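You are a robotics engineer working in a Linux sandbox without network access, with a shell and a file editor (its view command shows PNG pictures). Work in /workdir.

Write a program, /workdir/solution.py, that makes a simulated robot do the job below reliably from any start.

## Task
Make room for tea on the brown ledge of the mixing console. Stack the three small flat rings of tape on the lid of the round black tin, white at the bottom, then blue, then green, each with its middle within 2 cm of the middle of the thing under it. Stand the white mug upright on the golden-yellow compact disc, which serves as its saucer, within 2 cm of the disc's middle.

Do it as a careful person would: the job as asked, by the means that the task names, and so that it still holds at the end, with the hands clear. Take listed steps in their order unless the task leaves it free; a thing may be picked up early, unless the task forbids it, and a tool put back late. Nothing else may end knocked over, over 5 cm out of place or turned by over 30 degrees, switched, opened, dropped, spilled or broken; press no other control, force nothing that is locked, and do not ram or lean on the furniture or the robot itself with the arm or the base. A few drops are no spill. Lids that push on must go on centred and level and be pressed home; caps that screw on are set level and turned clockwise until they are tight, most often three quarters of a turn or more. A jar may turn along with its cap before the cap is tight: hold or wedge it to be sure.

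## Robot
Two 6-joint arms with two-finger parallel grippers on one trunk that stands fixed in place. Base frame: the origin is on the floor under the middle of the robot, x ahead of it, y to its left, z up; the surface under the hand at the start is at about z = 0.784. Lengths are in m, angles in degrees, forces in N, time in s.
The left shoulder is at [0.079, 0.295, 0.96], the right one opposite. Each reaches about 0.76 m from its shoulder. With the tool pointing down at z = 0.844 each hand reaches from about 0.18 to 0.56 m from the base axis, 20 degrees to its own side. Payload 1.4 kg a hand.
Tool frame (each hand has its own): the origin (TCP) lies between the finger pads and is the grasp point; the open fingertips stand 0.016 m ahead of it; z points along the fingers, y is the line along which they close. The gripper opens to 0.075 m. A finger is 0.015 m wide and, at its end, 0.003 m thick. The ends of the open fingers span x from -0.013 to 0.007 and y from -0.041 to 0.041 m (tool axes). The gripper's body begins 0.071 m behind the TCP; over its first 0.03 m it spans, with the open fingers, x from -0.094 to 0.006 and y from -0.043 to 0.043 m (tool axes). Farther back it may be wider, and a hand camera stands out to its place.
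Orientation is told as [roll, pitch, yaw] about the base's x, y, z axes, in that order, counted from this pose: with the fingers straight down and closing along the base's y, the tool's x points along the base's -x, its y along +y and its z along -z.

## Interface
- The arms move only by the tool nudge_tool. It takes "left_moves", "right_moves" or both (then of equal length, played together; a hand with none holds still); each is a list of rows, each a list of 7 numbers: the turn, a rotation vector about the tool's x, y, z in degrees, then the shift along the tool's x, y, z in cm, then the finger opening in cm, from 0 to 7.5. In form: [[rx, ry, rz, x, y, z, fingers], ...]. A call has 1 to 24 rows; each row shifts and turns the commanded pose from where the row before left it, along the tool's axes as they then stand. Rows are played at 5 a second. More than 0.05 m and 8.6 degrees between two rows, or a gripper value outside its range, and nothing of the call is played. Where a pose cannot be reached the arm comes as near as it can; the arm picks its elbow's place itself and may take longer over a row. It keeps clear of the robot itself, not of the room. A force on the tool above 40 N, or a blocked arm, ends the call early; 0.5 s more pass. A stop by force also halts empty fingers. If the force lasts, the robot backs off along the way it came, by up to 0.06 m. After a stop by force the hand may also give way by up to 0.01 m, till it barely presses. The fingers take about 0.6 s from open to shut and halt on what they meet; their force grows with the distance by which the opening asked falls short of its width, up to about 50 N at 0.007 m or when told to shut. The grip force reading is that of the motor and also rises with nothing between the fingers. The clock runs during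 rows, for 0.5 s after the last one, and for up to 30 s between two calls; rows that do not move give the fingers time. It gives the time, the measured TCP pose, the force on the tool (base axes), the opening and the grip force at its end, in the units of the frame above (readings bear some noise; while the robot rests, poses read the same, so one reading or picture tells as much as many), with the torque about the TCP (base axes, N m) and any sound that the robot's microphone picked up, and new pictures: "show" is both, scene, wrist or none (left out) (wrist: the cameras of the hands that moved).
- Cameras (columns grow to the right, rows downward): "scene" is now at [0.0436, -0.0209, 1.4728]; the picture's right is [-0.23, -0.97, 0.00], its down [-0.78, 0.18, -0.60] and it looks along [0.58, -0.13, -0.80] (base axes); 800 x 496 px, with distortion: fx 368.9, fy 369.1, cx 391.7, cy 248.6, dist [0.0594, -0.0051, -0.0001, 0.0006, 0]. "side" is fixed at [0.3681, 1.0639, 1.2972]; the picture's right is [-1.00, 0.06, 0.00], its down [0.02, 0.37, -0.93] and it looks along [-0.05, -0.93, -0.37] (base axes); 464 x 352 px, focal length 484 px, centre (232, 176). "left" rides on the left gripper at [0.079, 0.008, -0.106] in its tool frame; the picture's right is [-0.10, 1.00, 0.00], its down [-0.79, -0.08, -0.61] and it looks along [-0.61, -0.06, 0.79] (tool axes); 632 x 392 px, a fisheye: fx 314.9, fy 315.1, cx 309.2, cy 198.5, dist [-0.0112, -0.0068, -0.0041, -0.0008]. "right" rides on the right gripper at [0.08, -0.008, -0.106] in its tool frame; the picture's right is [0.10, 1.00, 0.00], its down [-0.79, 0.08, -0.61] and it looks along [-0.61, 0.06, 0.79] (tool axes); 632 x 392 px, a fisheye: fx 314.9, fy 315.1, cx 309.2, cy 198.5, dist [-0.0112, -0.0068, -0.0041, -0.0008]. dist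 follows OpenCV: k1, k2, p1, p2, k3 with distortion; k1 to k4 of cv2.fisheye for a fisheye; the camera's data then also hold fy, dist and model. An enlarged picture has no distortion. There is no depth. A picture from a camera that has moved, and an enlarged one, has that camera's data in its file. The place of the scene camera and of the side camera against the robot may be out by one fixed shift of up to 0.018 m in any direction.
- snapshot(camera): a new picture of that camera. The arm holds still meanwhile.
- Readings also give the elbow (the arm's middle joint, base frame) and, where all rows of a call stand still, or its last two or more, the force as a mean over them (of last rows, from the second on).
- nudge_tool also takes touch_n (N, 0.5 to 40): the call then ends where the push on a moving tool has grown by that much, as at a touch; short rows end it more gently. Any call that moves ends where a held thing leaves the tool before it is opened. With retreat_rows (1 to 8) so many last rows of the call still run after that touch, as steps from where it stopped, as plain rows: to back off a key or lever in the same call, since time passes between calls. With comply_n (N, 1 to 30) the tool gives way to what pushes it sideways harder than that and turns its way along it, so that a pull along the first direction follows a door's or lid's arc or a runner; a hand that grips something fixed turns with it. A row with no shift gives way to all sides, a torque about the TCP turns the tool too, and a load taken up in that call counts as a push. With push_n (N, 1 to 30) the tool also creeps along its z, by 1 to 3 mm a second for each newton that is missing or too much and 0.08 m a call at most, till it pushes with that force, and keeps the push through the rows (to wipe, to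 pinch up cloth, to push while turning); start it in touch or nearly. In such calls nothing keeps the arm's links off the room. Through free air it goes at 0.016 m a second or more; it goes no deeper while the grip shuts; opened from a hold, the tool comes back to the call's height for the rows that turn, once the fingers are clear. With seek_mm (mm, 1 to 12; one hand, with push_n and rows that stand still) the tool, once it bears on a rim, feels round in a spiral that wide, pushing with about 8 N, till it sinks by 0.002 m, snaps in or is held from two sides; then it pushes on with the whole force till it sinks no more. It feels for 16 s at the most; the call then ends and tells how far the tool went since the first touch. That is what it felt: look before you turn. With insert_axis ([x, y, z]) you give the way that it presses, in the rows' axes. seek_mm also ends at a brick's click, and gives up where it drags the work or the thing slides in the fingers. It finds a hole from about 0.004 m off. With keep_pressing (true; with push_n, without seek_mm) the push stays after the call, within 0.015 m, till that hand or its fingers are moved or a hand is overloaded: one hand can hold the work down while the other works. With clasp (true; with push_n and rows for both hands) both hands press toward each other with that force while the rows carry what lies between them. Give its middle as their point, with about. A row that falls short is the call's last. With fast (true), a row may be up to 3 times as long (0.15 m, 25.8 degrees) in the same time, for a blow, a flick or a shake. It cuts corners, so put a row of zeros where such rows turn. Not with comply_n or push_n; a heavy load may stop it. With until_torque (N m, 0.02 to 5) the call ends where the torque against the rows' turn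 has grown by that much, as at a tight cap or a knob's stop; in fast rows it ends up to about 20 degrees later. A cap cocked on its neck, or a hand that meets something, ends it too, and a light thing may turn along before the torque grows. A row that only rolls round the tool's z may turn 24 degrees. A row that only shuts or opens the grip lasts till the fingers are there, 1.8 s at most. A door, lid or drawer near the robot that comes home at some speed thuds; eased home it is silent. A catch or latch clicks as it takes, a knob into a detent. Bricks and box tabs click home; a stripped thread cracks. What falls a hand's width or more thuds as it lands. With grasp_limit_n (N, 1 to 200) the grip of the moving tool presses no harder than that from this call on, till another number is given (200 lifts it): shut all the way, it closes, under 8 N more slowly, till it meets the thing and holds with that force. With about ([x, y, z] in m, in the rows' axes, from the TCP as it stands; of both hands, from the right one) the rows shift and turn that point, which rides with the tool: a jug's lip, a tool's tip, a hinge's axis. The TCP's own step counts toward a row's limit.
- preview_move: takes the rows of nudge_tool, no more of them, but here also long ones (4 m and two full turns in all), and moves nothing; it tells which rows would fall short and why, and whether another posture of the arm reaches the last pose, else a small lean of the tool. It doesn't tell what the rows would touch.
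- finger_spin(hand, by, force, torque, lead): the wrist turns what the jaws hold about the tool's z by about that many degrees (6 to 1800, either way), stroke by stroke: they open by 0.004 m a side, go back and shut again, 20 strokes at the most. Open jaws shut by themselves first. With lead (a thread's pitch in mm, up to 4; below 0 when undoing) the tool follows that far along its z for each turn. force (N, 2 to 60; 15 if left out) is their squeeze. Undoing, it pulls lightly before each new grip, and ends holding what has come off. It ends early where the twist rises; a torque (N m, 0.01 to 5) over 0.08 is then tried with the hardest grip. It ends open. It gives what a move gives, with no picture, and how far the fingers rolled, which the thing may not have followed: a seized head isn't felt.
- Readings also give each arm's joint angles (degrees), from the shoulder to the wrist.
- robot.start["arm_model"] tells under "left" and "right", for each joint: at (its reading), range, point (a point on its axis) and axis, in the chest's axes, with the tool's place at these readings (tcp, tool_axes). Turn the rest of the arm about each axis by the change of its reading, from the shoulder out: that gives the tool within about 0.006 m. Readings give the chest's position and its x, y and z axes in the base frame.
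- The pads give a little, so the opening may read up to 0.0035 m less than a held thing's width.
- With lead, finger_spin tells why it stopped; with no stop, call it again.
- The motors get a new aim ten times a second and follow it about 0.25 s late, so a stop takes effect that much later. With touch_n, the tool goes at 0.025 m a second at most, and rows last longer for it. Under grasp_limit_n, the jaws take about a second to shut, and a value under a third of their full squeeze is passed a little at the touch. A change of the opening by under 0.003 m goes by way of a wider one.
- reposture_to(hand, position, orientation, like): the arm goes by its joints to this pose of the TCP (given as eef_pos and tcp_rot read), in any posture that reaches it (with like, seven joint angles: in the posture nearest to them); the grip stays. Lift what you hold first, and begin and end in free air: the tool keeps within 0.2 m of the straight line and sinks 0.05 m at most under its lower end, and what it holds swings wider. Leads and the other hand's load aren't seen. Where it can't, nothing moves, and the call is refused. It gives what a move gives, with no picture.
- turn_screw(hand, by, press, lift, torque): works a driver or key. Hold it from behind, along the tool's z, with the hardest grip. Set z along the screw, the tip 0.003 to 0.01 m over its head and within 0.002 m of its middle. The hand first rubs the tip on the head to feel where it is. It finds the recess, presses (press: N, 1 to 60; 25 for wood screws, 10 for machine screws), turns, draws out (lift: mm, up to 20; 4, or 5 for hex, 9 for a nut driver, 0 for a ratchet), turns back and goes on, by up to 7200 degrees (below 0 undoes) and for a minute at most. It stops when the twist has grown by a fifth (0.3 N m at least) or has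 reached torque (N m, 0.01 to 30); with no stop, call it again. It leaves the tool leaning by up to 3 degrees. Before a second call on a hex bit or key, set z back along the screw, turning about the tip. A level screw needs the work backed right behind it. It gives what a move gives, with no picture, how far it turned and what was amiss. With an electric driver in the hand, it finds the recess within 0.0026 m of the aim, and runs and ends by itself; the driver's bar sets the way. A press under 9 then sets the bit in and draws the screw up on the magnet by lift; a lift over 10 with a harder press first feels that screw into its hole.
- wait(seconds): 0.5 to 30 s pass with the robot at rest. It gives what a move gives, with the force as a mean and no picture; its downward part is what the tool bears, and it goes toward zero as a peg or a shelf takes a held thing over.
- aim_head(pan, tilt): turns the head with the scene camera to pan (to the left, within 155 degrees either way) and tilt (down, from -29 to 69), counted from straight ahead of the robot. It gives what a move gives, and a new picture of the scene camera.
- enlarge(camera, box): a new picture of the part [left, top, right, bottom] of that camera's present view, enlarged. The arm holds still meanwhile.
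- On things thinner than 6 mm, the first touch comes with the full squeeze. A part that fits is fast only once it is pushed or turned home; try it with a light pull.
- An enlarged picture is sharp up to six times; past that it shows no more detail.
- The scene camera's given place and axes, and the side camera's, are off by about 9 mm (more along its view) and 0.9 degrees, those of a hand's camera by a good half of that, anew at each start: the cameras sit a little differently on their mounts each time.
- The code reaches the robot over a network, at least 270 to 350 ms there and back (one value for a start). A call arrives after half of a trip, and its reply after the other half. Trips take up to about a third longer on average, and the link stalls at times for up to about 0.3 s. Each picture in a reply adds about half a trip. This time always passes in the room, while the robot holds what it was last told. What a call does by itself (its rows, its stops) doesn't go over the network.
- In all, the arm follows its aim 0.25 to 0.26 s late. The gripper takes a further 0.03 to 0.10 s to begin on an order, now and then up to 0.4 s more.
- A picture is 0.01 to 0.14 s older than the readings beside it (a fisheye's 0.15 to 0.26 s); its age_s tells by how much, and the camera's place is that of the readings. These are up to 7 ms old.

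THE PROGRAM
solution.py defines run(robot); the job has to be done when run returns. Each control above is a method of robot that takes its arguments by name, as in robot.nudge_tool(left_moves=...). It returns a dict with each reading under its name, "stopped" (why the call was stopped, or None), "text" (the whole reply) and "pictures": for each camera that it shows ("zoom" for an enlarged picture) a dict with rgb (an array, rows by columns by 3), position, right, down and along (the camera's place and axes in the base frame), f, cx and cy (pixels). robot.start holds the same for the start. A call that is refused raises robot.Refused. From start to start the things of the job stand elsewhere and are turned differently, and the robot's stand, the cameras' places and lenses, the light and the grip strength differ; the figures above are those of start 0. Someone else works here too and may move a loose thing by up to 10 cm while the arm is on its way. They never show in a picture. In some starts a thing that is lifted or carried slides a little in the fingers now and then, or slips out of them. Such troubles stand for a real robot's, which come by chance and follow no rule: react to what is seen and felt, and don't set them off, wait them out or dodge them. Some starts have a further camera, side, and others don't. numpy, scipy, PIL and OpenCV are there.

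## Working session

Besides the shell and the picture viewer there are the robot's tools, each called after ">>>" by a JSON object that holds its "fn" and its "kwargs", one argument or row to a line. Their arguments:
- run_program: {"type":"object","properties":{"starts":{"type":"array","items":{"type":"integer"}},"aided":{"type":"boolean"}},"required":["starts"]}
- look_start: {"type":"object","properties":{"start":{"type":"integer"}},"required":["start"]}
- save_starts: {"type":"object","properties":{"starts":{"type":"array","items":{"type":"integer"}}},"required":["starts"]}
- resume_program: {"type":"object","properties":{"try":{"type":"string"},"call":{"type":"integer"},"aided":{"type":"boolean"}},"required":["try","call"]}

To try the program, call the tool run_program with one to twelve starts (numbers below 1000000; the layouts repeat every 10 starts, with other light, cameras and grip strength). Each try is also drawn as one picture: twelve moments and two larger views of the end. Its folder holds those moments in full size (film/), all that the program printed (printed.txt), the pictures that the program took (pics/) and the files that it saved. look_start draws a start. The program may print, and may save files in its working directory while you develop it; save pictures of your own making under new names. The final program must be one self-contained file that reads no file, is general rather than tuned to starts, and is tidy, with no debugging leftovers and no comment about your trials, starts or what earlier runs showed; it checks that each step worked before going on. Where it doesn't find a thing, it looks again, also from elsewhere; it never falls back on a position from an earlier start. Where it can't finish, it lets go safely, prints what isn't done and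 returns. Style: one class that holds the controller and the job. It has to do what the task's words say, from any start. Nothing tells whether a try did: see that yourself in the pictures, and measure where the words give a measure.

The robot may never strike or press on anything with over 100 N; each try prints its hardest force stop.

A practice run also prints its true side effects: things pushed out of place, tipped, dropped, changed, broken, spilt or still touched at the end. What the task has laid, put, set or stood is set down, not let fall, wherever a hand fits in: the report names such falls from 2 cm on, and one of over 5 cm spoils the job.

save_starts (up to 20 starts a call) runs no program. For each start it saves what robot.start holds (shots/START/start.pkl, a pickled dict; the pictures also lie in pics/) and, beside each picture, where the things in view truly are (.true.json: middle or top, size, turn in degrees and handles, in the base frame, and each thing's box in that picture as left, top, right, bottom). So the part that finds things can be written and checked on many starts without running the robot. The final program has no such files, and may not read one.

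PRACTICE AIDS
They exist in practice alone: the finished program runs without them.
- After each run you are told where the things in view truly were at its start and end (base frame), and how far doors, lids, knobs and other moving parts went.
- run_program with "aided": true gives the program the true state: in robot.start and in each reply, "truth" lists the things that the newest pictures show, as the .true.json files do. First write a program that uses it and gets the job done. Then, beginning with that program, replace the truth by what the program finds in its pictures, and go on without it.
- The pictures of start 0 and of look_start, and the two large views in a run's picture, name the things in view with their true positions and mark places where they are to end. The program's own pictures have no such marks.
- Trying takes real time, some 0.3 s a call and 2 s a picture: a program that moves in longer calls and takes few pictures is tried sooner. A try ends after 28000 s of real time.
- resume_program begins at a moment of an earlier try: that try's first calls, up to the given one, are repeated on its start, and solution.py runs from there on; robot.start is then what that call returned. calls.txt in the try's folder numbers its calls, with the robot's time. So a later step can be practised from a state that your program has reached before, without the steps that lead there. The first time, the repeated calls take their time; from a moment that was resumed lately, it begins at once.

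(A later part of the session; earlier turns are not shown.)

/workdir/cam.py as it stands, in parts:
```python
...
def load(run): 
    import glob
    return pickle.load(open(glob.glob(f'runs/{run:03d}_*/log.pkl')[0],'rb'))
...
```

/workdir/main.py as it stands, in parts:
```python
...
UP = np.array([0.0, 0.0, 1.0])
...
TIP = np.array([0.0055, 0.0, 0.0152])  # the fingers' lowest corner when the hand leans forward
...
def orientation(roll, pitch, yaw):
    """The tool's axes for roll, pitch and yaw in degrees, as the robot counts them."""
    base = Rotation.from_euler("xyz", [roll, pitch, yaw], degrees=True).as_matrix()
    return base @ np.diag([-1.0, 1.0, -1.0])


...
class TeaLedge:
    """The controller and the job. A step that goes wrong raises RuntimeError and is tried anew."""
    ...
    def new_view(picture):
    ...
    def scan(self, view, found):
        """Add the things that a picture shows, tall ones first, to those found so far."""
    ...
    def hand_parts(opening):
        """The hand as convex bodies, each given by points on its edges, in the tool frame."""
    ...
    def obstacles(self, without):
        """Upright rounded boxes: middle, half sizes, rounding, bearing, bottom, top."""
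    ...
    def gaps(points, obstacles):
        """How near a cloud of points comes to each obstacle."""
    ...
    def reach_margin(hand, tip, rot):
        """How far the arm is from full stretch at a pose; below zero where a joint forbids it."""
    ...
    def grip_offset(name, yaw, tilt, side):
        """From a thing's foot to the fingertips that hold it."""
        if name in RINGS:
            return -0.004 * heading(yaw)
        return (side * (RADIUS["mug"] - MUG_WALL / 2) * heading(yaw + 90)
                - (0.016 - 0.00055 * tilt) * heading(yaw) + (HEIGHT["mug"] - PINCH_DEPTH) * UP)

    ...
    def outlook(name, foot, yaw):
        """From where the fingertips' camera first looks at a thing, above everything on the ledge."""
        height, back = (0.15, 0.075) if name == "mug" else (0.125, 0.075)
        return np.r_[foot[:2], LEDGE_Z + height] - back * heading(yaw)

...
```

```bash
                    place_cost, _ = self.stance(hand, name, goal, tilt, side,
                                                self.obstacles([name, *self.stack]), RELEASE[kind])
                    cost = pick_cost + place_cost + ((tilt - 24) / 7) ** 2
                    options.append(SimpleNamespace(cost=cost, hand=hand, tilt=tilt, side=side, yaw=pick_yaw))
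        best = min(options, key=lambda option: option.cost)
        return best if best.cost < 100 else None

    # ----------------------------------------------------------------- the job

    @staticmethod
    def label(name):
        return f"{name} ring" if name in RINGS else name

    def pick(self, name, grip):
        hand, kind = grip.hand, kind_of(name)
        rot = orientation(0, -grip.tilt, grip.yaw)
        offset = self.grip_offset(name, grip.yaw, grip.tilt, grip.side)
        foot = self.places[name]
        if hand.side == "right":
            self.move(hand, *self.gate(hand, foot))
        self.move(hand, self.outlook(name, foot, grip.yaw), rot)
        hover = (PINCH_DEPTH + 0.02 if name == "mug" else 0.03) * UP
        for half in (0.04, 0.016):
            foot = self.sight(hand, name, foot, half)
            if foot is None:
                raise RuntimeError(f"the {self.label(name)} is no longer where it was")
            if half > 0.02:
                hand.opening = OPEN[kind]
                self.move(hand, foot + offset + hover, rot, step=0.02)
        self.lower(hand, foot + offset, rot, touch=name in RINGS)
        self.sight(hand, name, foot, 0.016)
        self.set_fingers(hand, 0.0, grasp_limit_n=GRIP_N[kind])
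        hand.holding = name
        self.check_hold(hand)
        if name in self.stack:
            self.stack.remove(name)

    def seat(self, name, base, pos):
        """Where a thing's foot belongs on its base."""
        below = len([ring for ring in self.stack if ring != name]) if base == "tin" else 0
        return pos + (HEIGHT[base] + below * RING_H) * UP

    def place(self, name, base, grip):
        hand, kind = grip.hand, kind_of(name)
        pos = self.places[base]
        goal = self.seat(name, base, pos)
        _, yaw = self.stance(hand, name, goal, grip.tilt, grip.side,
                             self.obstacles([name, *self.stack]), RELEASE[kind])
        rot = orientation(0, -grip.tilt, yaw)
        offset = self.grip_offset(name, yaw, grip.tilt, grip.side)
        if name == "mug":
            offset = offset - MUG_OFFSET * heading(self.handle + yaw - grip.yaw)
        self.rise(hand, (goal + offset)[2] + 0.025)
        self.move(hand, goal + offset + 0.025 * UP, rot, step=0.018)

        def hidden(view):
            tip = self.pose(hand)[0]
            self.hide_thing(view, name, tip - self.grip_offset(name, yaw, grip.tilt, grip.side))

        for half in (0.04, 0.016):
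            pos = self.sight(hand, base, pos, half, 0.04, hidden)
            if pos is None:
                raise RuntimeError(f"the {base} is no longer where it was")
            if half > 0.02:
                self.move(hand, self.seat(name, base, pos) + offset + 0.02 * UP, rot, step=0.01)
        self.lower(hand, self.seat(name, base, pos) + offset, rot, touch=True)
        self.sight(hand, base, pos, 0.016, 0.04, hidden)
        hand.holding = None
        self.set_fingers(hand, RELEASE[kind])
        if name in RINGS:
            self.stack.append(name)
        self.rise(hand, self.pose(hand)[0][2] + (0.05 if name == "mug" else 0.025))

    def next_step(self):
        if len(self.stack) < len(RINGS):
            return RINGS[len(self.stack)], "tin"
        if flat_distance(self.places["mug"], self.places["disc"]) > 0.016:
            return "mug", "disc"
        return None

    def run(self):
        for _ in range(8):
            try:
                self.survey()
                step = self.next_step()
                if step is None:
                    print("Done.")
                    return
                name, base = step
                grip = self.plan(name, self.seat(name, base, self.places[base]))
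                self.pick(name, grip)
                self.place(name, base, grip)
            except RuntimeError as trouble:
                print(trouble)
                if any(hand.holding for hand in self.hands.values()):
                    return


def run(robot):
    TeaLedge(robot).run()
E
cat > dev.py <<'E'


# ======== development wrapper (not part of the final program) ========
import pickle, traceback, time
np.set_printoptions(precision=4, suppress=True, linewidth=200)
class _Log:
    def __init__(s, r): s.r=r; s.start=r.start; s.Refused=r.Refused; s.log=[('start',{},dict(r.start))]
    def __getattr__(s, k):
        def f(**a):
            o=getattr(s.r,k)(**a); s.log.append((k,a,dict(o))); return o
        return f
def _trace(T, verbose=True):
    def wrap(n, fmt):
        f=getattr(T,n)
        def g(self,*a,**k):
            t=time.process_time()
            try: r=f(self,*a,**k)
            except RuntimeError as e:
                print('   #%d %s raised %s'%(len(self.robot.log)-1,n,e)); raise
            m=fmt(self,r,*a,**k)
            if m: print('#%d t%.0f %s %s (%.1fs)'%(len(self.robot.log)-1,self.readings['clock'],n,m,time.process_time()-t))
            return r
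        setattr(T,n,g)
    mm=lambda v:np.round(np.asarray(v)*1000,1)
    def truth(self):
        for k,a,o in self.robot.log[::-1]:
            if o.get('truth'): return o['truth']
    def st(self,h):
        R=self.readings; s=h.side
        return 'tip %s F %s op %.4f %.0fN'%(mm(self.pose(h)[0]),R[s+'_ft_force'],R[s+'_opening'],R[s+'_grasp_force'])
    wrap('survey',lambda s,r:'%s stack %s handle %s ledge %s %.0f'%({k:mm(v).round().astype(int).tolist() for k,v in s.places.items()},s.stack,s.handle,mm(s.ledge.pos),bearing(s.ledge.rot[:,0])))
    wrap('plan',lambda s,r,n,g:'%s %s'%(n,r and 'cost %.1f %s tilt %d yaw %.0f side %d'%(r.cost,r.hand.side,r.tilt,r.yaw,r.side)))
    wrap('find_mount',lambda s,r,*a:'%s %s'%(mm(r[0]),np.degrees(turn_of(r[1])).round(1)))
    def fs(s,r,h,n,near,*a,**k):
        if r is None: return '%s NONE'%n
        tip,rot=s.pose(h); f=heading(bearing(-rot[:,0])); d=r-tip; F=s._fit
        return '%s moved %s rel(f,l,z) %s level %s q %.2f seen %.2f'%(n,mm(r-near),mm([d@f,d@np.cross(UP,f),d[2]]),np.degrees(turn_of(h.level))[:2].round(1),F.quality,F.seen)
    def ff(s,r,*a,**k):
        if r is not None: s._fit=r
    wrap('find',ff); wrap('sight',fs)
    wrap('lower',lambda s,r,h,tip,*a,**k:'err %s %s'%(mm(s.pose(h)[0]-tip),st(s,h)))
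    wrap('set_fingers',lambda s,r,h,*a,**k:st(s,h))
    wrap('rise',lambda s,r,h,*a,**k:st(s,h))
    wrap('play',lambda s,r,h,*a,**k:r and 'changed by as much' not in r and 'STOP '+r)
_trace(TeaLedge)
def run(robot):
    r=_Log(robot)
    try: TeaLedge(r).run()
    finally: pickle.dump(r.log,open('log.pkl','wb'))
E
cat > t_scan.py <<'E'
import main,pickle,time,numpy as np,cv2
from cam import load
np.set_printoptions(precision=3,suppress=True,linewidth=200)
class R: pass
for run,i,j in ((2,3,4),(3,3,4)):
    L=load(run);r=R();r.start=L[0][2];T=main.TeaLedge(r)
    t=time.time();T.ledge=T.find_ledge(T.new_view(L[i][2]['pictures']['scene']));print(T.ledge,time.time()-t)
    f={};t=time.time();T.scan(T.new_view(L[j][2]['pictures']['zoom']),f);print(f,T.handle,time.time()-t)
    T.places=f
    for n,b in (('white','tin'),('blue','tin'),('green','tin'),('mug','disc')):
        t=time.time();p=T.plan(n,T.seat(n,b,f[b]));print(n,p.cost,p.hand.side,p.tilt,p.yaw,p.side,time.time()-t)
E
python3 t_scan.py
```

```text
namespace(pos=array([0.44 , 0.012, 0.786]), rot=array([[1., 0., 0.],
       [0., 1., 0.],
       [0., 0., 1.]])) 3.051478147506714
{'mug': array([0.513, 0.007, 0.786]), 'tin': array([0.473, 0.133, 0.786]), 'disc': array([ 0.404, -0.188,  0.786]), 'white': array([0.469, 0.239, 0.786]), 'blue': array([0.363, 0.214, 0.786]), 'green': array([0.402, 0.033, 0.786])} -95.0 1.8516223430633545Traceback (most recent call last):
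  File "/workdir/t_scan.py", line 11, in <module>
    t=time.time();p=T.plan(n,T.seat(n,b,f[b]));print(n,p.cost,p.hand.side,p.tilt,p.yaw,p.side,time.time()-t)
                                                       ^^^^^^
AttributeError: 'NoneType' object has no attribute 'cost'
```

```bash
cd /workdir; cat > /tmp/d.py <<'E'
import sys;sys.path.insert(0,'/workdir')
from main import *
from cam import load
from kin import Arm
np.set_printoptions(precision=3,suppress=True,linewidth=200)
class R: pass
L=load(2);r=R();r.start=L[0][2];T=TeaLedge(r)
T.ledge=SimpleNamespace(pos=np.array([.44,.012,.786]),rot=np.eye(3))
f={};T.scan(T.new_view(L[4][2]['pictures']['zoom']),f);T.places=f
h=T.hands['left']
for n,foot in (('white',f['white']),('white',f['tin']+[0,0,.03])):
  for tilt in (20,25,30):
    yaw=-10;rot=orientation(0,-tilt,yaw);tip=foot+T.grip_offset(n,yaw,tilt,0)
    tips=(tip,tip+.045*UP,T.outlook(n,foot,yaw));cloud=np.vstack(T.hand_parts(.068))-TIP
    print([round(T.reach_margin(h,p,rot),3) for p in tips],T.gaps(np.vstack([p+cloud@rot.T for p in tips]),T.obstacles([n])))
E
python3 /tmp/d.py
```

```text
[np.float64(0.158), np.float64(0.145), np.float64(0.169)] [0.07  0.042 0.449 0.036 0.123 0.3   0.116 0.015 0.064 0.131 0.187]
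[np.float64(0.18), np.float64(0.167), np.float64(0.189)] [0.058 0.041 0.451 0.045 0.131 0.303 0.117 0.016 0.06  0.13  0.188]
[np.float64(0.203), np.float64(0.19), np.float64(0.21)] [0.047 0.039 0.454 0.055 0.141 0.308 0.118 0.017 0.051 0.129 0.19 ]
[np.float64(0.118), np.float64(0.103), np.float64(0.14)] [ 0.1    0.142  0.352  0.091  0.127  0.2    0.021 -0.     0.096  0.067  0.089]
[np.float64(0.14), np.float64(0.125), np.float64(0.16)] [ 0.088  0.14   0.355  0.096  0.136  0.205  0.026 -0.     0.089  0.067  0.092]
[np.float64(0.162), np.float64(0.147), np.float64(0.181)] [ 0.077  0.138  0.358  0.101  0.146  0.21   0.03  -0.     0.078  0.066  0.095]
```

```bash
cd /workdir && wc -l main.py dev.py t_scan.py && cat main.py
```

```text
  777 main.py
   49 dev.py
   11 t_scan.py
  837 total
"""Stack three tape rings on a tin, then stand a mug on a compact disc.

The head camera surveys the ledge before and after every step. Each grasp and
each setting down is guided by the hand's own camera, which fits the known
outline of the thing to the picture and so measures both where the thing is and
how the hand truly leans. Lengths are in metres, in the robot's base frame.
"""
from types import SimpleNamespace

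import cv2
import numpy as np
from scipy.ndimage import maximum_filter
from scipy.spatial.transform import Rotation

UP = np.array([0.0, 0.0, 1.0])

# The things of the job. A thing's place is the middle of its foot.
RINGS = ("white", "blue", "green")
RING_R, RING_HOLE_R, RING_H = 0.0258, 0.0128, 0.007
RADIUS = dict.fromkeys(RINGS, RING_R) | {"tin": 0.0468, "disc": 0.0597, "mug": 0.039}
HEIGHT = dict.fromkeys(RINGS, RING_H) | {"tin": 0.030, "disc": 0.001, "mug": 0.095}
MUG_WALL = 0.004
MUG_HANDLE = np.array([(0.050, 0.079), (0.060, 0.078), (0.068, 0.072), (0.072, 0.062),
                       (0.070, 0.050), (0.063, 0.040), (0.053, 0.031)])  # radius, height
MUG_OFFSET = 0.008  # axis off the disc's middle, so that mug and handle as a whole are centred too
PINCH_DEPTH = 0.026

# The console, seen from the middle of its ledge: x, y, half sizes, turn, bottom, top.
LEDGE_Z = 0.786
LEDGE_HALF = np.array([0.100, 0.2885])
FURNITURE = (
    (-0.140, 0.000, 0.035, 0.600, 0, -0.1, 0.006),    # armrest
    (0.000, 0.600, 0.100, 0.290, 0, -0.1, 0.008),     # keys and trackpad
    (0.000, -0.320, 0.300, 0.025, 0, -0.1, 0.025),    # side cheek
    (0.185, 0.278, 0.055, 0.035, 0, -0.1, 0.060),     # volume controller
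    (0.430, 0.000, 0.200, 0.600, 0, -0.1, 0.070),     # equaliser
    (0.125, -0.350, 0.180, 0.125, 42, 0.140, 0.195),  # laptop on its stand
)

# The robot. Hand measures are in the tool frame, y counted from a finger's inner face.
SHOULDER = {"left": np.array([0.06, 0.30, 0.96]), "right": np.array([0.06, -0.30, 0.96])}
UPPER_ARM, FOREARM, WRIST_LINK = 0.264, 0.252, 0.074
WRIST = np.array([-0.044, 0.0, -0.1664])
TIP = np.array([0.0055, 0.0, 0.0152])  # the fingers' lowest corner when the hand leans forward
FINGER_OUTLINE = np.array([(-0.020, 0, -0.001), (-0.0055, 0, 0.0148), (0.005, 0, 0.0152),
                           (0.0058, 0.0024, 0.0152), (0.0049, 0.0077, -0.0103),
                           (0.0016, 0.0198, -0.0335)])
FINGER_SECTIONS = ((0.0152, -0.006, 0.0025), (0.002, -0.018, 0.0055), (-0.010, -0.033, 0.008),
                   (-0.022, -0.050, 0.015), (-0.034, -0.070, 0.023), (-0.043, -0.094, 0.032),
                   (-0.060, -0.094, 0.032))  # z, front x, thickness
HAND_BOXES = (((-0.094, -0.05, -0.085), (0.006, 0.05, -0.060)),    # rail
              ((-0.094, -0.03, -0.140), (-0.014, 0.03, -0.085)),   # motor
              ((-0.150, -0.04, -0.200), (-0.014, 0.04, -0.130)),   # wrist
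              ((-0.014, -0.01, -0.130), (0.070, 0.01, -0.115)),    # camera stalk
              ((0.066, -0.02, -0.135), (0.100, 0.02, -0.100)))     # camera
OPEN = {"ring": 0.068, "mug": 0.044}
RELEASE = {"ring": 0.064, "mug": 0.030}
HELD_WIDTH = {"ring": (0.045, 0.055), "mug": (0.0015, 0.016)}
GRIP_N = {"ring": 25, "mug": 60}


def turn(vector):
    """Rotation matrix of a rotation vector in radians."""
    return Rotation.from_rotvec(vector).as_matrix()


def turn_of(matrix):
    return Rotation.from_matrix(matrix).as_rotvec()


def orientation(roll, pitch, yaw):
    """The tool's axes for roll, pitch and yaw in degrees, as the robot counts them."""
    base = Rotation.from_euler("xyz", [roll, pitch, yaw], degrees=True).as_matrix()
    return base @ np.diag([-1.0, 1.0, -1.0])


def heading(degrees):
    return np.array([np.cos(np.radians(degrees)), np.sin(np.radians(degrees)), 0.0])


def bearing(vector):
    return np.degrees(np.arctan2(vector[1], vector[0]))


def flat_distance(a, b):
    return float(np.hypot(*(a - b)[:2]))


def circle(radius, height, count):
    """Points of a level circle about the z axis, and their tangents."""
    angle = np.linspace(0, 2 * np.pi, count, endpoint=False)
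    cos, sin, zero = np.cos(angle), np.sin(angle), np.zeros(count)
    return np.c_[radius * cos, radius * sin, zero + height], np.c_[-sin, cos, zero]


def polyline(corners, counts):
    """Points along a chain of lines, and their tangents."""
    corners = np.asarray(corners, float)
    points, tangents = [], []
    for a, b, count in zip(corners, corners[1:], counts):
        points.append(a + np.outer((np.arange(count) + 0.5) / count, b - a))
        tangents.append(np.tile((b - a) / np.linalg.norm(b - a), (count, 1)))
    return np.vstack(points), np.vstack(tangents)


def joined(parts):
    return tuple(np.vstack(column) for column in zip(*parts))


def kind_of(name):
    return "ring" if name in RINGS else name


class TeaLedge:
    """The controller and the job. A step that goes wrong raises RuntimeError and is tried anew."""

    def __init__(self, robot):
        self.robot = robot
        self.readings = dict(robot.start)
        self.hands = {side: self.new_hand(side) for side in SHOULDER}
        self.ledge = None       # the ledge's middle and turn
        self.places = {}        # where the things were last surveyed
        self.handle = 0.0       # bearing of the mug's handle
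        self.stack = []         # the rings on the tin, from the bottom up

    # ------------------------------------------------------------------ moving

    def new_hand(self, side):
        hand = SimpleNamespace(side=side, opening=0.075, holding=None, parked=False,
                               level=np.eye(3), mount=None)
        hand.aim_pos, hand.aim_rot = self.read_pose(hand)
        return hand

    def read_pose(self, hand):
        return (np.array(self.readings[f"{hand.side}_eef_pos"]),
                orientation(*self.readings[f"{hand.side}_tcp_rot"]))

    def pose(self, hand):
        """The fingertips' place and the tool's axes, with the lean that the camera measured."""
        pos, rot = self.read_pose(hand)
        rot = hand.level @ rot
        return pos + rot @ TIP, rot

    def play(self, hand, rows, **options):
        reply = self.robot.nudge_tool(**{f"{hand.side}_moves": rows}, **options)
        self.readings.update(reply)
        return reply["stopped"]

    def move(self, hand, tip, rot, step=0.03, touch_n=None):
        """Take the fingertips straight to a pose. Tells whether they stopped at a touch."""
        hand.parked = False
        start_pos, start_rot = hand.aim_pos, hand.aim_rot
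        shift = tip - rot @ TIP - start_pos
        swing = turn_of(start_rot.T @ hand.level.T @ rot)
        length = max(np.linalg.norm(shift) / step, np.linalg.norm(swing) / np.radians(5.5))
        if touch_n:
            count = int(np.clip(np.ceil(length), 1, 24))
            marks = np.linspace(0, 1, count + 1)
        else:
            count = int(np.ceil(length)) + 2
            marks = np.linspace(0, 1, count + 1)
            marks -= 0.4 * np.sin(2 * np.pi * marks) / (2 * np.pi)
        rows = [[*np.degrees(swing * (b - a)),
                 *((start_rot @ turn(swing * a)).T @ shift * (b - a) * 100), hand.opening * 100]
                for a, b in zip(marks, marks[1:])]
        options = {"touch_n": touch_n} if touch_n else {}
        stopped = None
        for first in range(0, count, 24):
            stopped = stopped or self.play(hand, np.array(rows[first:first + 24]).tolist(), **options)
        pos, read_rot = self.read_pose(hand)
        done = np.clip((pos - start_pos) @ shift / (shift @ shift + 1e-12), 0, 1) if stopped else 1
        hand.aim_pos, hand.aim_rot = start_pos + done * shift, start_rot @ turn(swing * done)
        astray = np.linalg.norm(pos - hand.aim_pos) > 0.03
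        if astray:
            hand.aim_pos, hand.aim_rot = pos, read_rot
        self.check_hold(hand)
        if astray or (stopped and not touch_n):
            raise RuntimeError(f"the {hand.side} hand did not get there: {stopped or 'it fell short'}")
        return bool(stopped)

    def set_fingers(self, hand, opening, **options):
        hand.opening = opening
        self.play(hand, [[0, 0, 0, 0, 0, 0, opening * 100]] * 3, **options)

    def check_hold(self, hand):
        if hand.holding:
            low, high = HELD_WIDTH[kind_of(hand.holding)]
            if not low <= self.readings[f"{hand.side}_opening"] <= high:
                name, hand.holding = hand.holding, None
                raise RuntimeError(f"the {self.label(name)} is not in the fingers")

    def lower(self, hand, tip, rot, touch):
        """Come down on a point, steering out the arm's drift; with touch, till something bears."""
        bias = np.zeros(3)
        for height in (0.016, 0.008) if touch else (0.030, 0.015, 0.0):
            goal = tip + height * UP
            if self.pose(hand)[0][2] > goal[2] + 0.003:
                self.move(hand, goal + bias, rot, step=0.008)
                bias += np.clip(goal - self.pose(hand)[0], -0.008, 0.008)
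        if not touch:
            if self.pose(hand)[0][2] > tip[2] + 0.008:
                raise RuntimeError("something is under the fingers")
            return
        last = np.inf
        for _ in range(4):
            touched = self.move(hand, tip + bias - 0.012 * UP, rot, step=0.002, touch_n=3)
            height = self.pose(hand)[0][2] - tip[2]
            if not touched or height < 0.002 or height > last - 0.001:
                return
            last = height

    def rise(self, hand, height):
        tip, rot = self.pose(hand)
        if tip[2] < height:
            self.move(hand, np.r_[tip[:2], height], hand.level @ hand.aim_rot, step=0.015)

    def gate(self, hand, point):
        """A high pose near the robot, on the way between the park and a point."""
        yaw = bearing(point - SHOULDER[hand.side])
        yaw = max(yaw, 15) if hand.side == "right" else yaw
        return SHOULDER[hand.side] + 0.24 * heading(yaw) + 0.06 * UP, orientation(0, -15, yaw)

    def park(self, hand):
        """Draw the hand back and aside, out of the head camera's view."""
        if hand.parked:
            return
        tip, rot = self.pose(hand)
        if tip[2] < LEDGE_Z + 0.13:
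            back = tip - rot[:, 2] * (LEDGE_Z + 0.14 - tip[2]) / -rot[2, 2]
            self.move(hand, back, hand.level @ hand.aim_rot)
        hand.level = np.eye(3)
        hand.opening = OPEN["ring"]
        if tip[2] < 1.0 and (hand.side == "right" or tip[2] < 0.93):
            self.move(hand, *self.gate(hand, tip))
        yaw = 42 if hand.side == "left" else -42
        self.move(hand, SHOULDER[hand.side] + 0.20 * heading(yaw) + 0.06 * UP, orientation(0, -10, yaw))
        hand.parked = True

    # ---------------------------------------------------------------- pictures

    @staticmethod
    def new_view(picture):
        return SimpleNamespace(
            pos=np.array(picture["position"]), model=picture.get("model"), dist=picture.get("dist"),
            axes=np.array([picture["right"], picture["down"], picture["along"]]),
            focal=np.array([picture["f"], picture.get("fy", picture["f"])]),
            centre=np.array([picture["cx"], picture["cy"]]),
            image=np.log(picture["rgb"].astype(np.float32) + 15),
            free=np.ones(picture["rgb"].shape[:2], np.uint8), tensors={})

    def picture(self, camera, box=None):
        if box is None:
            return self.new_view(self.robot.snapshot(camera=camera)["pictures"][camera])
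        reply = self.robot.enlarge(camera=camera, box=[int(edge) for edge in box])
        return self.new_view(reply["pictures"]["zoom"])

    def hand_view(self, hand, box=None):
        """A picture of the hand's camera, placed by the fingers it shows, with those masked."""
        view = self.picture(hand.side, box)
        pos, rot = self.read_pose(hand)
        view.pos, view.axes = rot.T @ (view.pos - pos), view.axes @ rot
        opening = self.readings[f"{hand.side}_opening"]
        if hand.mount is None:
            hand.mount = self.find_mount(view, opening)
        shift, swing = hand.mount
        view.pos, view.axes = swing.T @ (view.pos - shift), view.axes @ swing
        for part in self.hand_parts(opening)[:-len(HAND_BOXES) + 1]:
            self.hide(view, part)
        rot = hand.level @ rot
        view.pos, view.axes = pos + rot @ view.pos, view.axes @ rot.T
        return view

    def find_mount(self, view, opening):
        """Where the fingers truly are for this camera: a shift and a turn in the tool frame."""
        outline = joined(polyline((FINGER_OUTLINE + [0, opening / 2, 0]) * [1, side, 1], (8, 5, 2, 10, 10))
                         for side in (1, -1))
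        across, along = np.arange(-0.016, 0.0161, 0.001), np.arange(-0.021, 0.0211, 0.003)
        shifts = np.stack(np.meshgrid(across, across, along), -1).reshape(-1, 3) @ view.axes
        scores = self.edge_scores(view, shifts[:, None] + outline[0], outline[1], 0.0006).mean(1)
        fit = self.refine(view, lambda eye: outline, shifts[scores.argmax()], 0.02, (0.01, 0.01, 0.01), 0.0015)
        if fit.quality < 0.3:
            raise RuntimeError("the fingers are not to be made out in the hand's camera")
        return fit.pos, fit.rot

    @staticmethod
    def project(view, points):
        x, y, z = np.moveaxis((points - view.pos) @ view.axes.T, -1, 0)
        if view.model == "fisheye":
            radius = np.hypot(x, y) + 1e-12
            angle = np.arctan2(radius, z)
            scale = angle * np.polyval([*view.dist[::-1], 1], np.minimum(angle, 1.3) ** 2) / radius
        else:
            scale = 1 / np.maximum(z, 1e-3)
            if view.model == "radial":
                square = np.minimum((x * x + y * y) * scale ** 2, 4)
                scale = scale * np.polyval([view.dist[4], view.dist[1], view.dist[0], 1], square)
        return np.stack([x * scale, y * scale], -1) * view.focal + view.centre

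    def hide(self, view, points):
        """Leave the picture of a convex body out of all later fits."""
        hull = cv2.convexHull(np.clip(self.project(view, points), -4000, 4000).astype(np.int32))
        cv2.fillConvexPoly(view.free, hull, 0)
        cv2.polylines(view.free, [hull], True, 0, int(view.focal[0] / 110) + 2)

    def hide_thing(self, view, name, pos, rot=np.eye(3)):
        rims = [circle(RADIUS[name], height, 24)[0] for height in (0, HEIGHT[name])]
        self.hide(view, pos + np.vstack(rims) @ rot.T)

    @staticmethod
    def lookup(view, image, pixels):
        """An image's values at pixels, and which of those are in plain view."""
        rows, columns = view.free.shape
        u, v = np.rint(pixels[..., 0]).astype(int), np.rint(pixels[..., 1]).astype(int)
        inside = (u > 1) & (u < columns - 2) & (v > 1) & (v < rows - 2)
        u, v = u * inside, v * inside
        return image[v, u], inside & (view.free[v, u] > 0)

    @staticmethod
    def pixels_per_metre(view, points):
< truncated lines 325-484 >
...012
        best_score, best = 0.15, None
        for yaw in np.radians(np.arange(-8, 8.1, 2)):
            rot = turn(yaw * UP)
            outlines = grid[:, None] + points @ rot.T
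            inner, outer = (self.lookup(view, redness, self.project(view, outlines + side * outward @ rot.T))[0]
                            for side in (-1, 1))
            scores = (self.edge_scores(view, outlines, tangents @ rot.T, 0.004)
                      + np.clip(inner - outer, -0.3, 0.3)).mean(1)
            if scores.max() > best_score:
                best_score, best = scores.max(), SimpleNamespace(pos=grid[scores.argmax()], rot=rot)
        return best

    def find_handle(self, view, pos):
        """The bearing at which the mug's handle stands out lightest from what lies beside it."""
        bearings = np.arange(-180, 180, 5)
        points = np.array([pos + np.outer(MUG_HANDLE[:, 0], heading(b)) + np.outer(MUG_HANDLE[:, 1], UP)
                           for b in bearings])
        light, seen = self.lookup(view, cv2.blur(view.image[..., 2], (3, 3)), self.project(view, points))
        beside = np.maximum(np.roll(light, 5, 0), np.roll(light, -5, 0))
        return float(bearings[(np.clip(light - beside, -0.5, 0.8) * seen).sum(1).argmax()])

    @staticmethod
    def at_height(view, pos, height):
        """A place slid along its line of sight to a known height."""
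        return view.pos + (pos - view.pos) * (height - view.pos[2]) / (pos[2] - view.pos[2])

    def scan(self, view, found):
        """Add the things that a picture shows, tall ones first, to those found so far."""
        middle, half = self.ledge.pos, LEDGE_HALF + [0.06, 0.05]
        ring_starts = None
        for name in ("mug", "tin", "disc", *RINGS):
            if name in found:
                continue
            if name in RINGS and ring_starts is None:
                ring_starts = self.candidates(view, name, middle, half, (0.0,))
            fit = self.find(view, name, middle, half, lean=0.03, tries=8,
                            starts=ring_starts if name in RINGS else None)
            if fit:
                found[name] = self.at_height(view, fit.pos, LEDGE_Z)
                if name == "mug":
                    self.hide_thing(view, name, fit.pos, fit.rot)
                    self.handle = self.find_handle(view, fit.pos)
        if "tin" not in found:
            return
        lid = found["tin"] + HEIGHT["tin"] * UP
        for name in RINGS:
            if name in found and flat_distance(self.at_height(view, found[name], lid[2]), lid) > RADIUS["tin"]:
                continue
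            below = self.stack.index(name) if name in self.stack else len(self.stack)
            seat = lid + below * RING_H * UP
            fit = self.find(view, name, seat, 0.044, lean=0.05)
            if fit:
                found[name] = self.at_height(view, fit.pos, seat[2])

    def views(self):
        """Pictures of the ledge, from ever more places for as long as more are asked for."""
        for pan, tilt in ((0, 60), (-14, 54), (14, 64)):
            if np.abs(np.subtract(self.readings["head pan, tilt"], (pan, tilt))).max() > 1 or not self.head_view:
                reply = self.robot.aim_head(pan=pan, tilt=tilt)
                self.readings.update(reply)
                self.head_view = self.new_view(reply["pictures"]["scene"])
            self.ledge = self.ledge or self.find_ledge(self.head_view)
            if self.ledge:
                yield self.picture("scene", self.ledge_box(self.head_view))

    head_view = None

    def ledge_box(self, view):
        corners = [(x, y, z) for x in (-0.17, 0.19) for y in (-0.35, 0.35) for z in (0, 0.03)]
        pixels = self.project(view, self.ledge.pos + np.array(corners) @ self.ledge.rot.T)
        return [*np.maximum(pixels.min(0), 0), *np.minimum(pixels.max(0), view.free.shape[::-1])]

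    def survey(self):
        """Clear the view, then find every thing and what is stacked on the tin."""
        for hand in self.hands.values():
            self.park(hand)
        found = {}
        for view in self.views():
            self.scan(view, found)
            on_tin = [name for name in RINGS if name in found and found[name][2] > LEDGE_Z + 0.02]
            stack = [name for name in self.stack if name in on_tin or name not in found]
            stack += [name for name in on_tin if name not in stack]
            missing = [name for name in RADIUS if name not in found and name not in stack[:-1]]
            if not missing:
                self.places, self.stack = found, stack
                return
        self.places = {}
        raise RuntimeError("not found: " + (", ".join(map(self.label, missing)) if self.ledge else "the ledge"))

    def sight(self, hand, name, near, half, lean=0.08, hidden=None):
        """Measure a thing with the hand's camera, and from it how the hand truly leans."""
        view = self.hand_view(hand, (150, 0, 470, 320) if name in ("mug", "disc") else (180, 0, 440, 260))
        if hidden:
            hidden(view)
        fit = self.find(view, name, near, half, (-0.01, 0.0, 0.01) if half > 0.02 else (0.0,), lean)
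        if fit is None:
            return None
        tcp = self.read_pose(hand)[0]
        hand.level = fit.rot.T @ hand.level
        return tcp + fit.rot.T @ (fit.pos - tcp)

    # ---------------------------------------------------------------- planning

    @staticmethod
    def hand_parts(opening):
        """The hand as convex bodies, each given by points on its edges, in the tool frame."""
        parts = []
        for side in (1, -1):
            sections = [np.array([(x, side * (opening / 2 + y), z) for x in np.linspace(front, 0.0058, 5)
                                  for y in (0, thick)]) for z, front, thick in FINGER_SECTIONS]
            parts += [np.vstack(pair) for pair in zip(sections, sections[1:])]
        for low, high in HAND_BOXES:
            axes = [np.linspace(a, b, count) for a, b, count in zip(low, high, (5, 4, 2))]
            parts.append(np.stack(np.meshgrid(*axes), -1).reshape(-1, 3))
        return parts

    def obstacles(self, without):
        """Upright rounded boxes: middle, half sizes, rounding, bearing, bottom, top."""
        yaw = bearing(self.ledge.rot[:, 0])
        boxes = [(self.ledge.pos + self.ledge.rot @ [x, y, 0], (dx, dy), 0, yaw + angle,
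                  LEDGE_Z + bottom, LEDGE_Z + top) for x, y, dx, dy, angle, bottom, top in FURNITURE]
        for name, pos in self.places.items():
            if name not in without and name != "disc":
                boxes.append((pos, (0, 0), RADIUS[name], 0, 0, pos[2] + HEIGHT[name]))
        if "mug" not in without:
            boxes.append((self.places["mug"] + 0.055 * heading(self.handle), (0.016, 0), 0.007,
                          self.handle, LEDGE_Z + 0.02, LEDGE_Z + 0.085))
        return boxes

    @staticmethod
    def gaps(points, obstacles):
        """How near a cloud of points comes to each obstacle."""
        gaps = []
        for middle, half, rounding, yaw, bottom, top in obstacles:
            outside = np.abs((points - middle) @ np.array([heading(yaw), heading(yaw + 90)]).T) - half
            across = np.hypot(*np.maximum(outside, 0).T) + np.minimum(outside.max(1), 0) - rounding
            outside = np.c_[across, np.maximum(bottom - points[:, 2], points[:, 2] - top)]
            gaps.append((np.hypot(*np.maximum(outside, 0).T) + np.minimum(outside.max(1), 0)).min())
        return np.array(gaps)

    @staticmethod
    def reach_margin(hand, tip, rot):
        """How far the arm is from full stretch at a pose; below zero where a joint forbids it."""
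        wrist = tip + rot @ (WRIST - TIP) - SHOULDER[hand.side]
        outward = heading(bearing(wrist))
        pitch = np.arctan2(rot[2, 2], rot[:, 2] @ outward)
        run = wrist @ outward - 0.02 - WRIST_LINK * np.cos(pitch)
        lift = wrist[2] - WRIST_LINK * np.sin(pitch)
        span = np.hypot(run, lift)
        bend = np.arccos(np.clip((FOREARM ** 2 + span ** 2 - UPPER_ARM ** 2) / (2 * FOREARM * span), -1, 1))
        if np.degrees(np.arctan2(lift, run) - bend - pitch) > 98:
            return -1.0
        return UPPER_ARM + FOREARM - span

    @staticmethod
    def grip_offset(name, yaw, tilt, side):
        """From a thing's foot to the fingertips that hold it."""
        if name in RINGS:
            return -0.004 * heading(yaw)
        return (side * (RADIUS["mug"] - MUG_WALL / 2) * heading(yaw + 90)
                - (0.016 - 0.00055 * tilt) * heading(yaw) + (HEIGHT["mug"] - PINCH_DEPTH) * UP)

    @staticmethod
    def outlook(name, foot, yaw):
        """From where the fingertips' camera first looks at a thing, above everything on the ledge."""
        height, back = (0.15, 0.075) if name == "mug" else (0.125, 0.075)
        return np.r_[foot[:2], LEDGE_Z + height] - back * heading(yaw)

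    def stance(self, hand, name, foot, tilt, side, obstacles, opening):
        """The best yaw for holding a thing at a place with a given tilt, and its cost."""
        cloud = np.vstack(self.hand_parts(opening)) - TIP
        natural = bearing(foot - SHOULDER[hand.side])
        best = (np.inf, natural)
        for yaw in natural + np.arange(-60, 61, 10):
            rot = orientation(0, -tilt, yaw)
            tip = foot + self.grip_offset(name, yaw, tilt, side)
            tips = (tip, tip + 0.045 * UP, self.outlook(name, foot, yaw))
            margin = min(self.reach_margin(hand, place, rot) for place in tips)
            if margin < 0.008:
                continue
            gaps = self.gaps(np.vstack([place + cloud @ rot.T for place in tips]), obstacles)
            cost = ((np.maximum(0.02 - gaps, 0) / 0.007) ** 2).sum() + 100 * (gaps.min() < 0)
            cost += (max(0.035 - margin, 0) / 0.015) ** 2 + ((yaw - natural) / 30) ** 2
            if name == "mug" and foot is self.places["mug"]:
                cost += 50 * (heading(self.handle) @ heading(yaw + 90 * side) > 0.3)
            best = min(best, (cost, yaw))
        return best

    def plan(self, name, goal):
        """The hand, tilt and yaws for taking a thing to a place, or None where no hand can."""
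        obstacles = self.obstacles([name])
        kind = kind_of(name)
        options = []
        for hand in self.hands.values():
            for tilt in (20, 25, 30, 35, 40, 45):
                for side in (1, -1) if name == "mug" else (0,):
                    pick_cost, pick_yaw = self.stance(hand, name, self.places[name], tilt, side,
                                                      obstacles, OPEN[kind])
                    place_cost, _ = self.stance(hand, name, goal, tilt, side,
                                                self.obstacles([name, *self.stack]), RELEASE[kind])
                    cost = pick_cost + place_cost + ((tilt - 24) / 7) ** 2
                    options.append(SimpleNamespace(cost=cost, hand=hand, tilt=tilt, side=side, yaw=pick_yaw))
        best = min(options, key=lambda option: option.cost)
        return best if best.cost < 100 else None

    # ----------------------------------------------------------------- the job

    @staticmethod
    def label(name):
        return f"{name} ring" if name in RINGS else name

    def pick(self, name, grip):
        hand, kind = grip.hand, kind_of(name)
        rot = orientation(0, -grip.tilt, grip.yaw)
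        offset = self.grip_offset(name, grip.yaw, grip.tilt, grip.side)
        foot = self.places[name]
        if hand.side == "right":
            self.move(hand, *self.gate(hand, foot))
        self.move(hand, self.outlook(name, foot, grip.yaw), rot)
        hover = (PINCH_DEPTH + 0.02 if name == "mug" else 0.03) * UP
        for half in (0.04, 0.016):
            foot = self.sight(hand, name, foot, half)
            if foot is None:
                raise RuntimeError(f"the {self.label(name)} is no longer where it was")
            if half > 0.02:
                hand.opening = OPEN[kind]
                self.move(hand, foot + offset + hover, rot, step=0.02)
        self.lower(hand, foot + offset, rot, touch=name in RINGS)
        self.sight(hand, name, foot, 0.016)
        self.set_fingers(hand, 0.0, grasp_limit_n=GRIP_N[kind])
        hand.holding = name
        self.check_hold(hand)
        if name in self.stack:
            self.stack.remove(name)

    def seat(self, name, base, pos):
        """Where a thing's foot belongs on its base."""
        below = len([ring for ring in self.stack if ring != name]) if base == "tin" else 0
        return pos + (HEIGHT[base] + below * RING_H) * UP

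    def place(self, name, base, grip):
        hand, kind = grip.hand, kind_of(name)
        pos = self.places[base]
        goal = self.seat(name, base, pos)
        _, yaw = self.stance(hand, name, goal, grip.tilt, grip.side,
                             self.obstacles([name, *self.stack]), RELEASE[kind])
        rot = orientation(0, -grip.tilt, yaw)
        offset = self.grip_offset(name, yaw, grip.tilt, grip.side)
        if name == "mug":
            offset = offset - MUG_OFFSET * heading(self.handle + yaw - grip.yaw)
        self.rise(hand, (goal + offset)[2] + 0.025)
        self.move(hand, goal + offset + 0.025 * UP, rot, step=0.018)

        def hidden(view):
            tip = self.pose(hand)[0]
            self.hide_thing(view, name, tip - self.grip_offset(name, yaw, grip.tilt, grip.side))

        for half in (0.04, 0.016):
            pos = self.sight(hand, base, pos, half, 0.04, hidden)
            if pos is None:
                raise RuntimeError(f"the {base} is no longer where it was")
            if half > 0.02:
                self.move(hand, self.seat(name, base, pos) + offset + 0.02 * UP, rot, step=0.01)
        self.lower(hand, self.seat(name, base, pos) + offset, rot, touch=True)
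        self.sight(hand, base, pos, 0.016, 0.04, hidden)
        hand.holding = None
        self.set_fingers(hand, RELEASE[kind])
        if name in RINGS:
            self.stack.append(name)
        self.rise(hand, self.pose(hand)[0][2] + (0.05 if name == "mug" else 0.025))

    def next_step(self):
        if len(self.stack) < len(RINGS):
            return RINGS[len(self.stack)], "tin"
        if flat_distance(self.places["mug"], self.places["disc"]) > 0.016:
            return "mug", "disc"
        return None

    def run(self):
        for _ in range(8):
            try:
                self.survey()
                step = self.next_step()
                if step is None:
                    print("Done.")
                    return
                name, base = step
                grip = self.plan(name, self.seat(name, base, self.places[base]))
                self.pick(name, grip)
                self.place(name, base, grip)
            except RuntimeError as trouble:
                print(trouble)
                if any(hand.holding for hand in self.hands.values()):
                    return


def run(robot):
    TeaLedge(robot).run()
```

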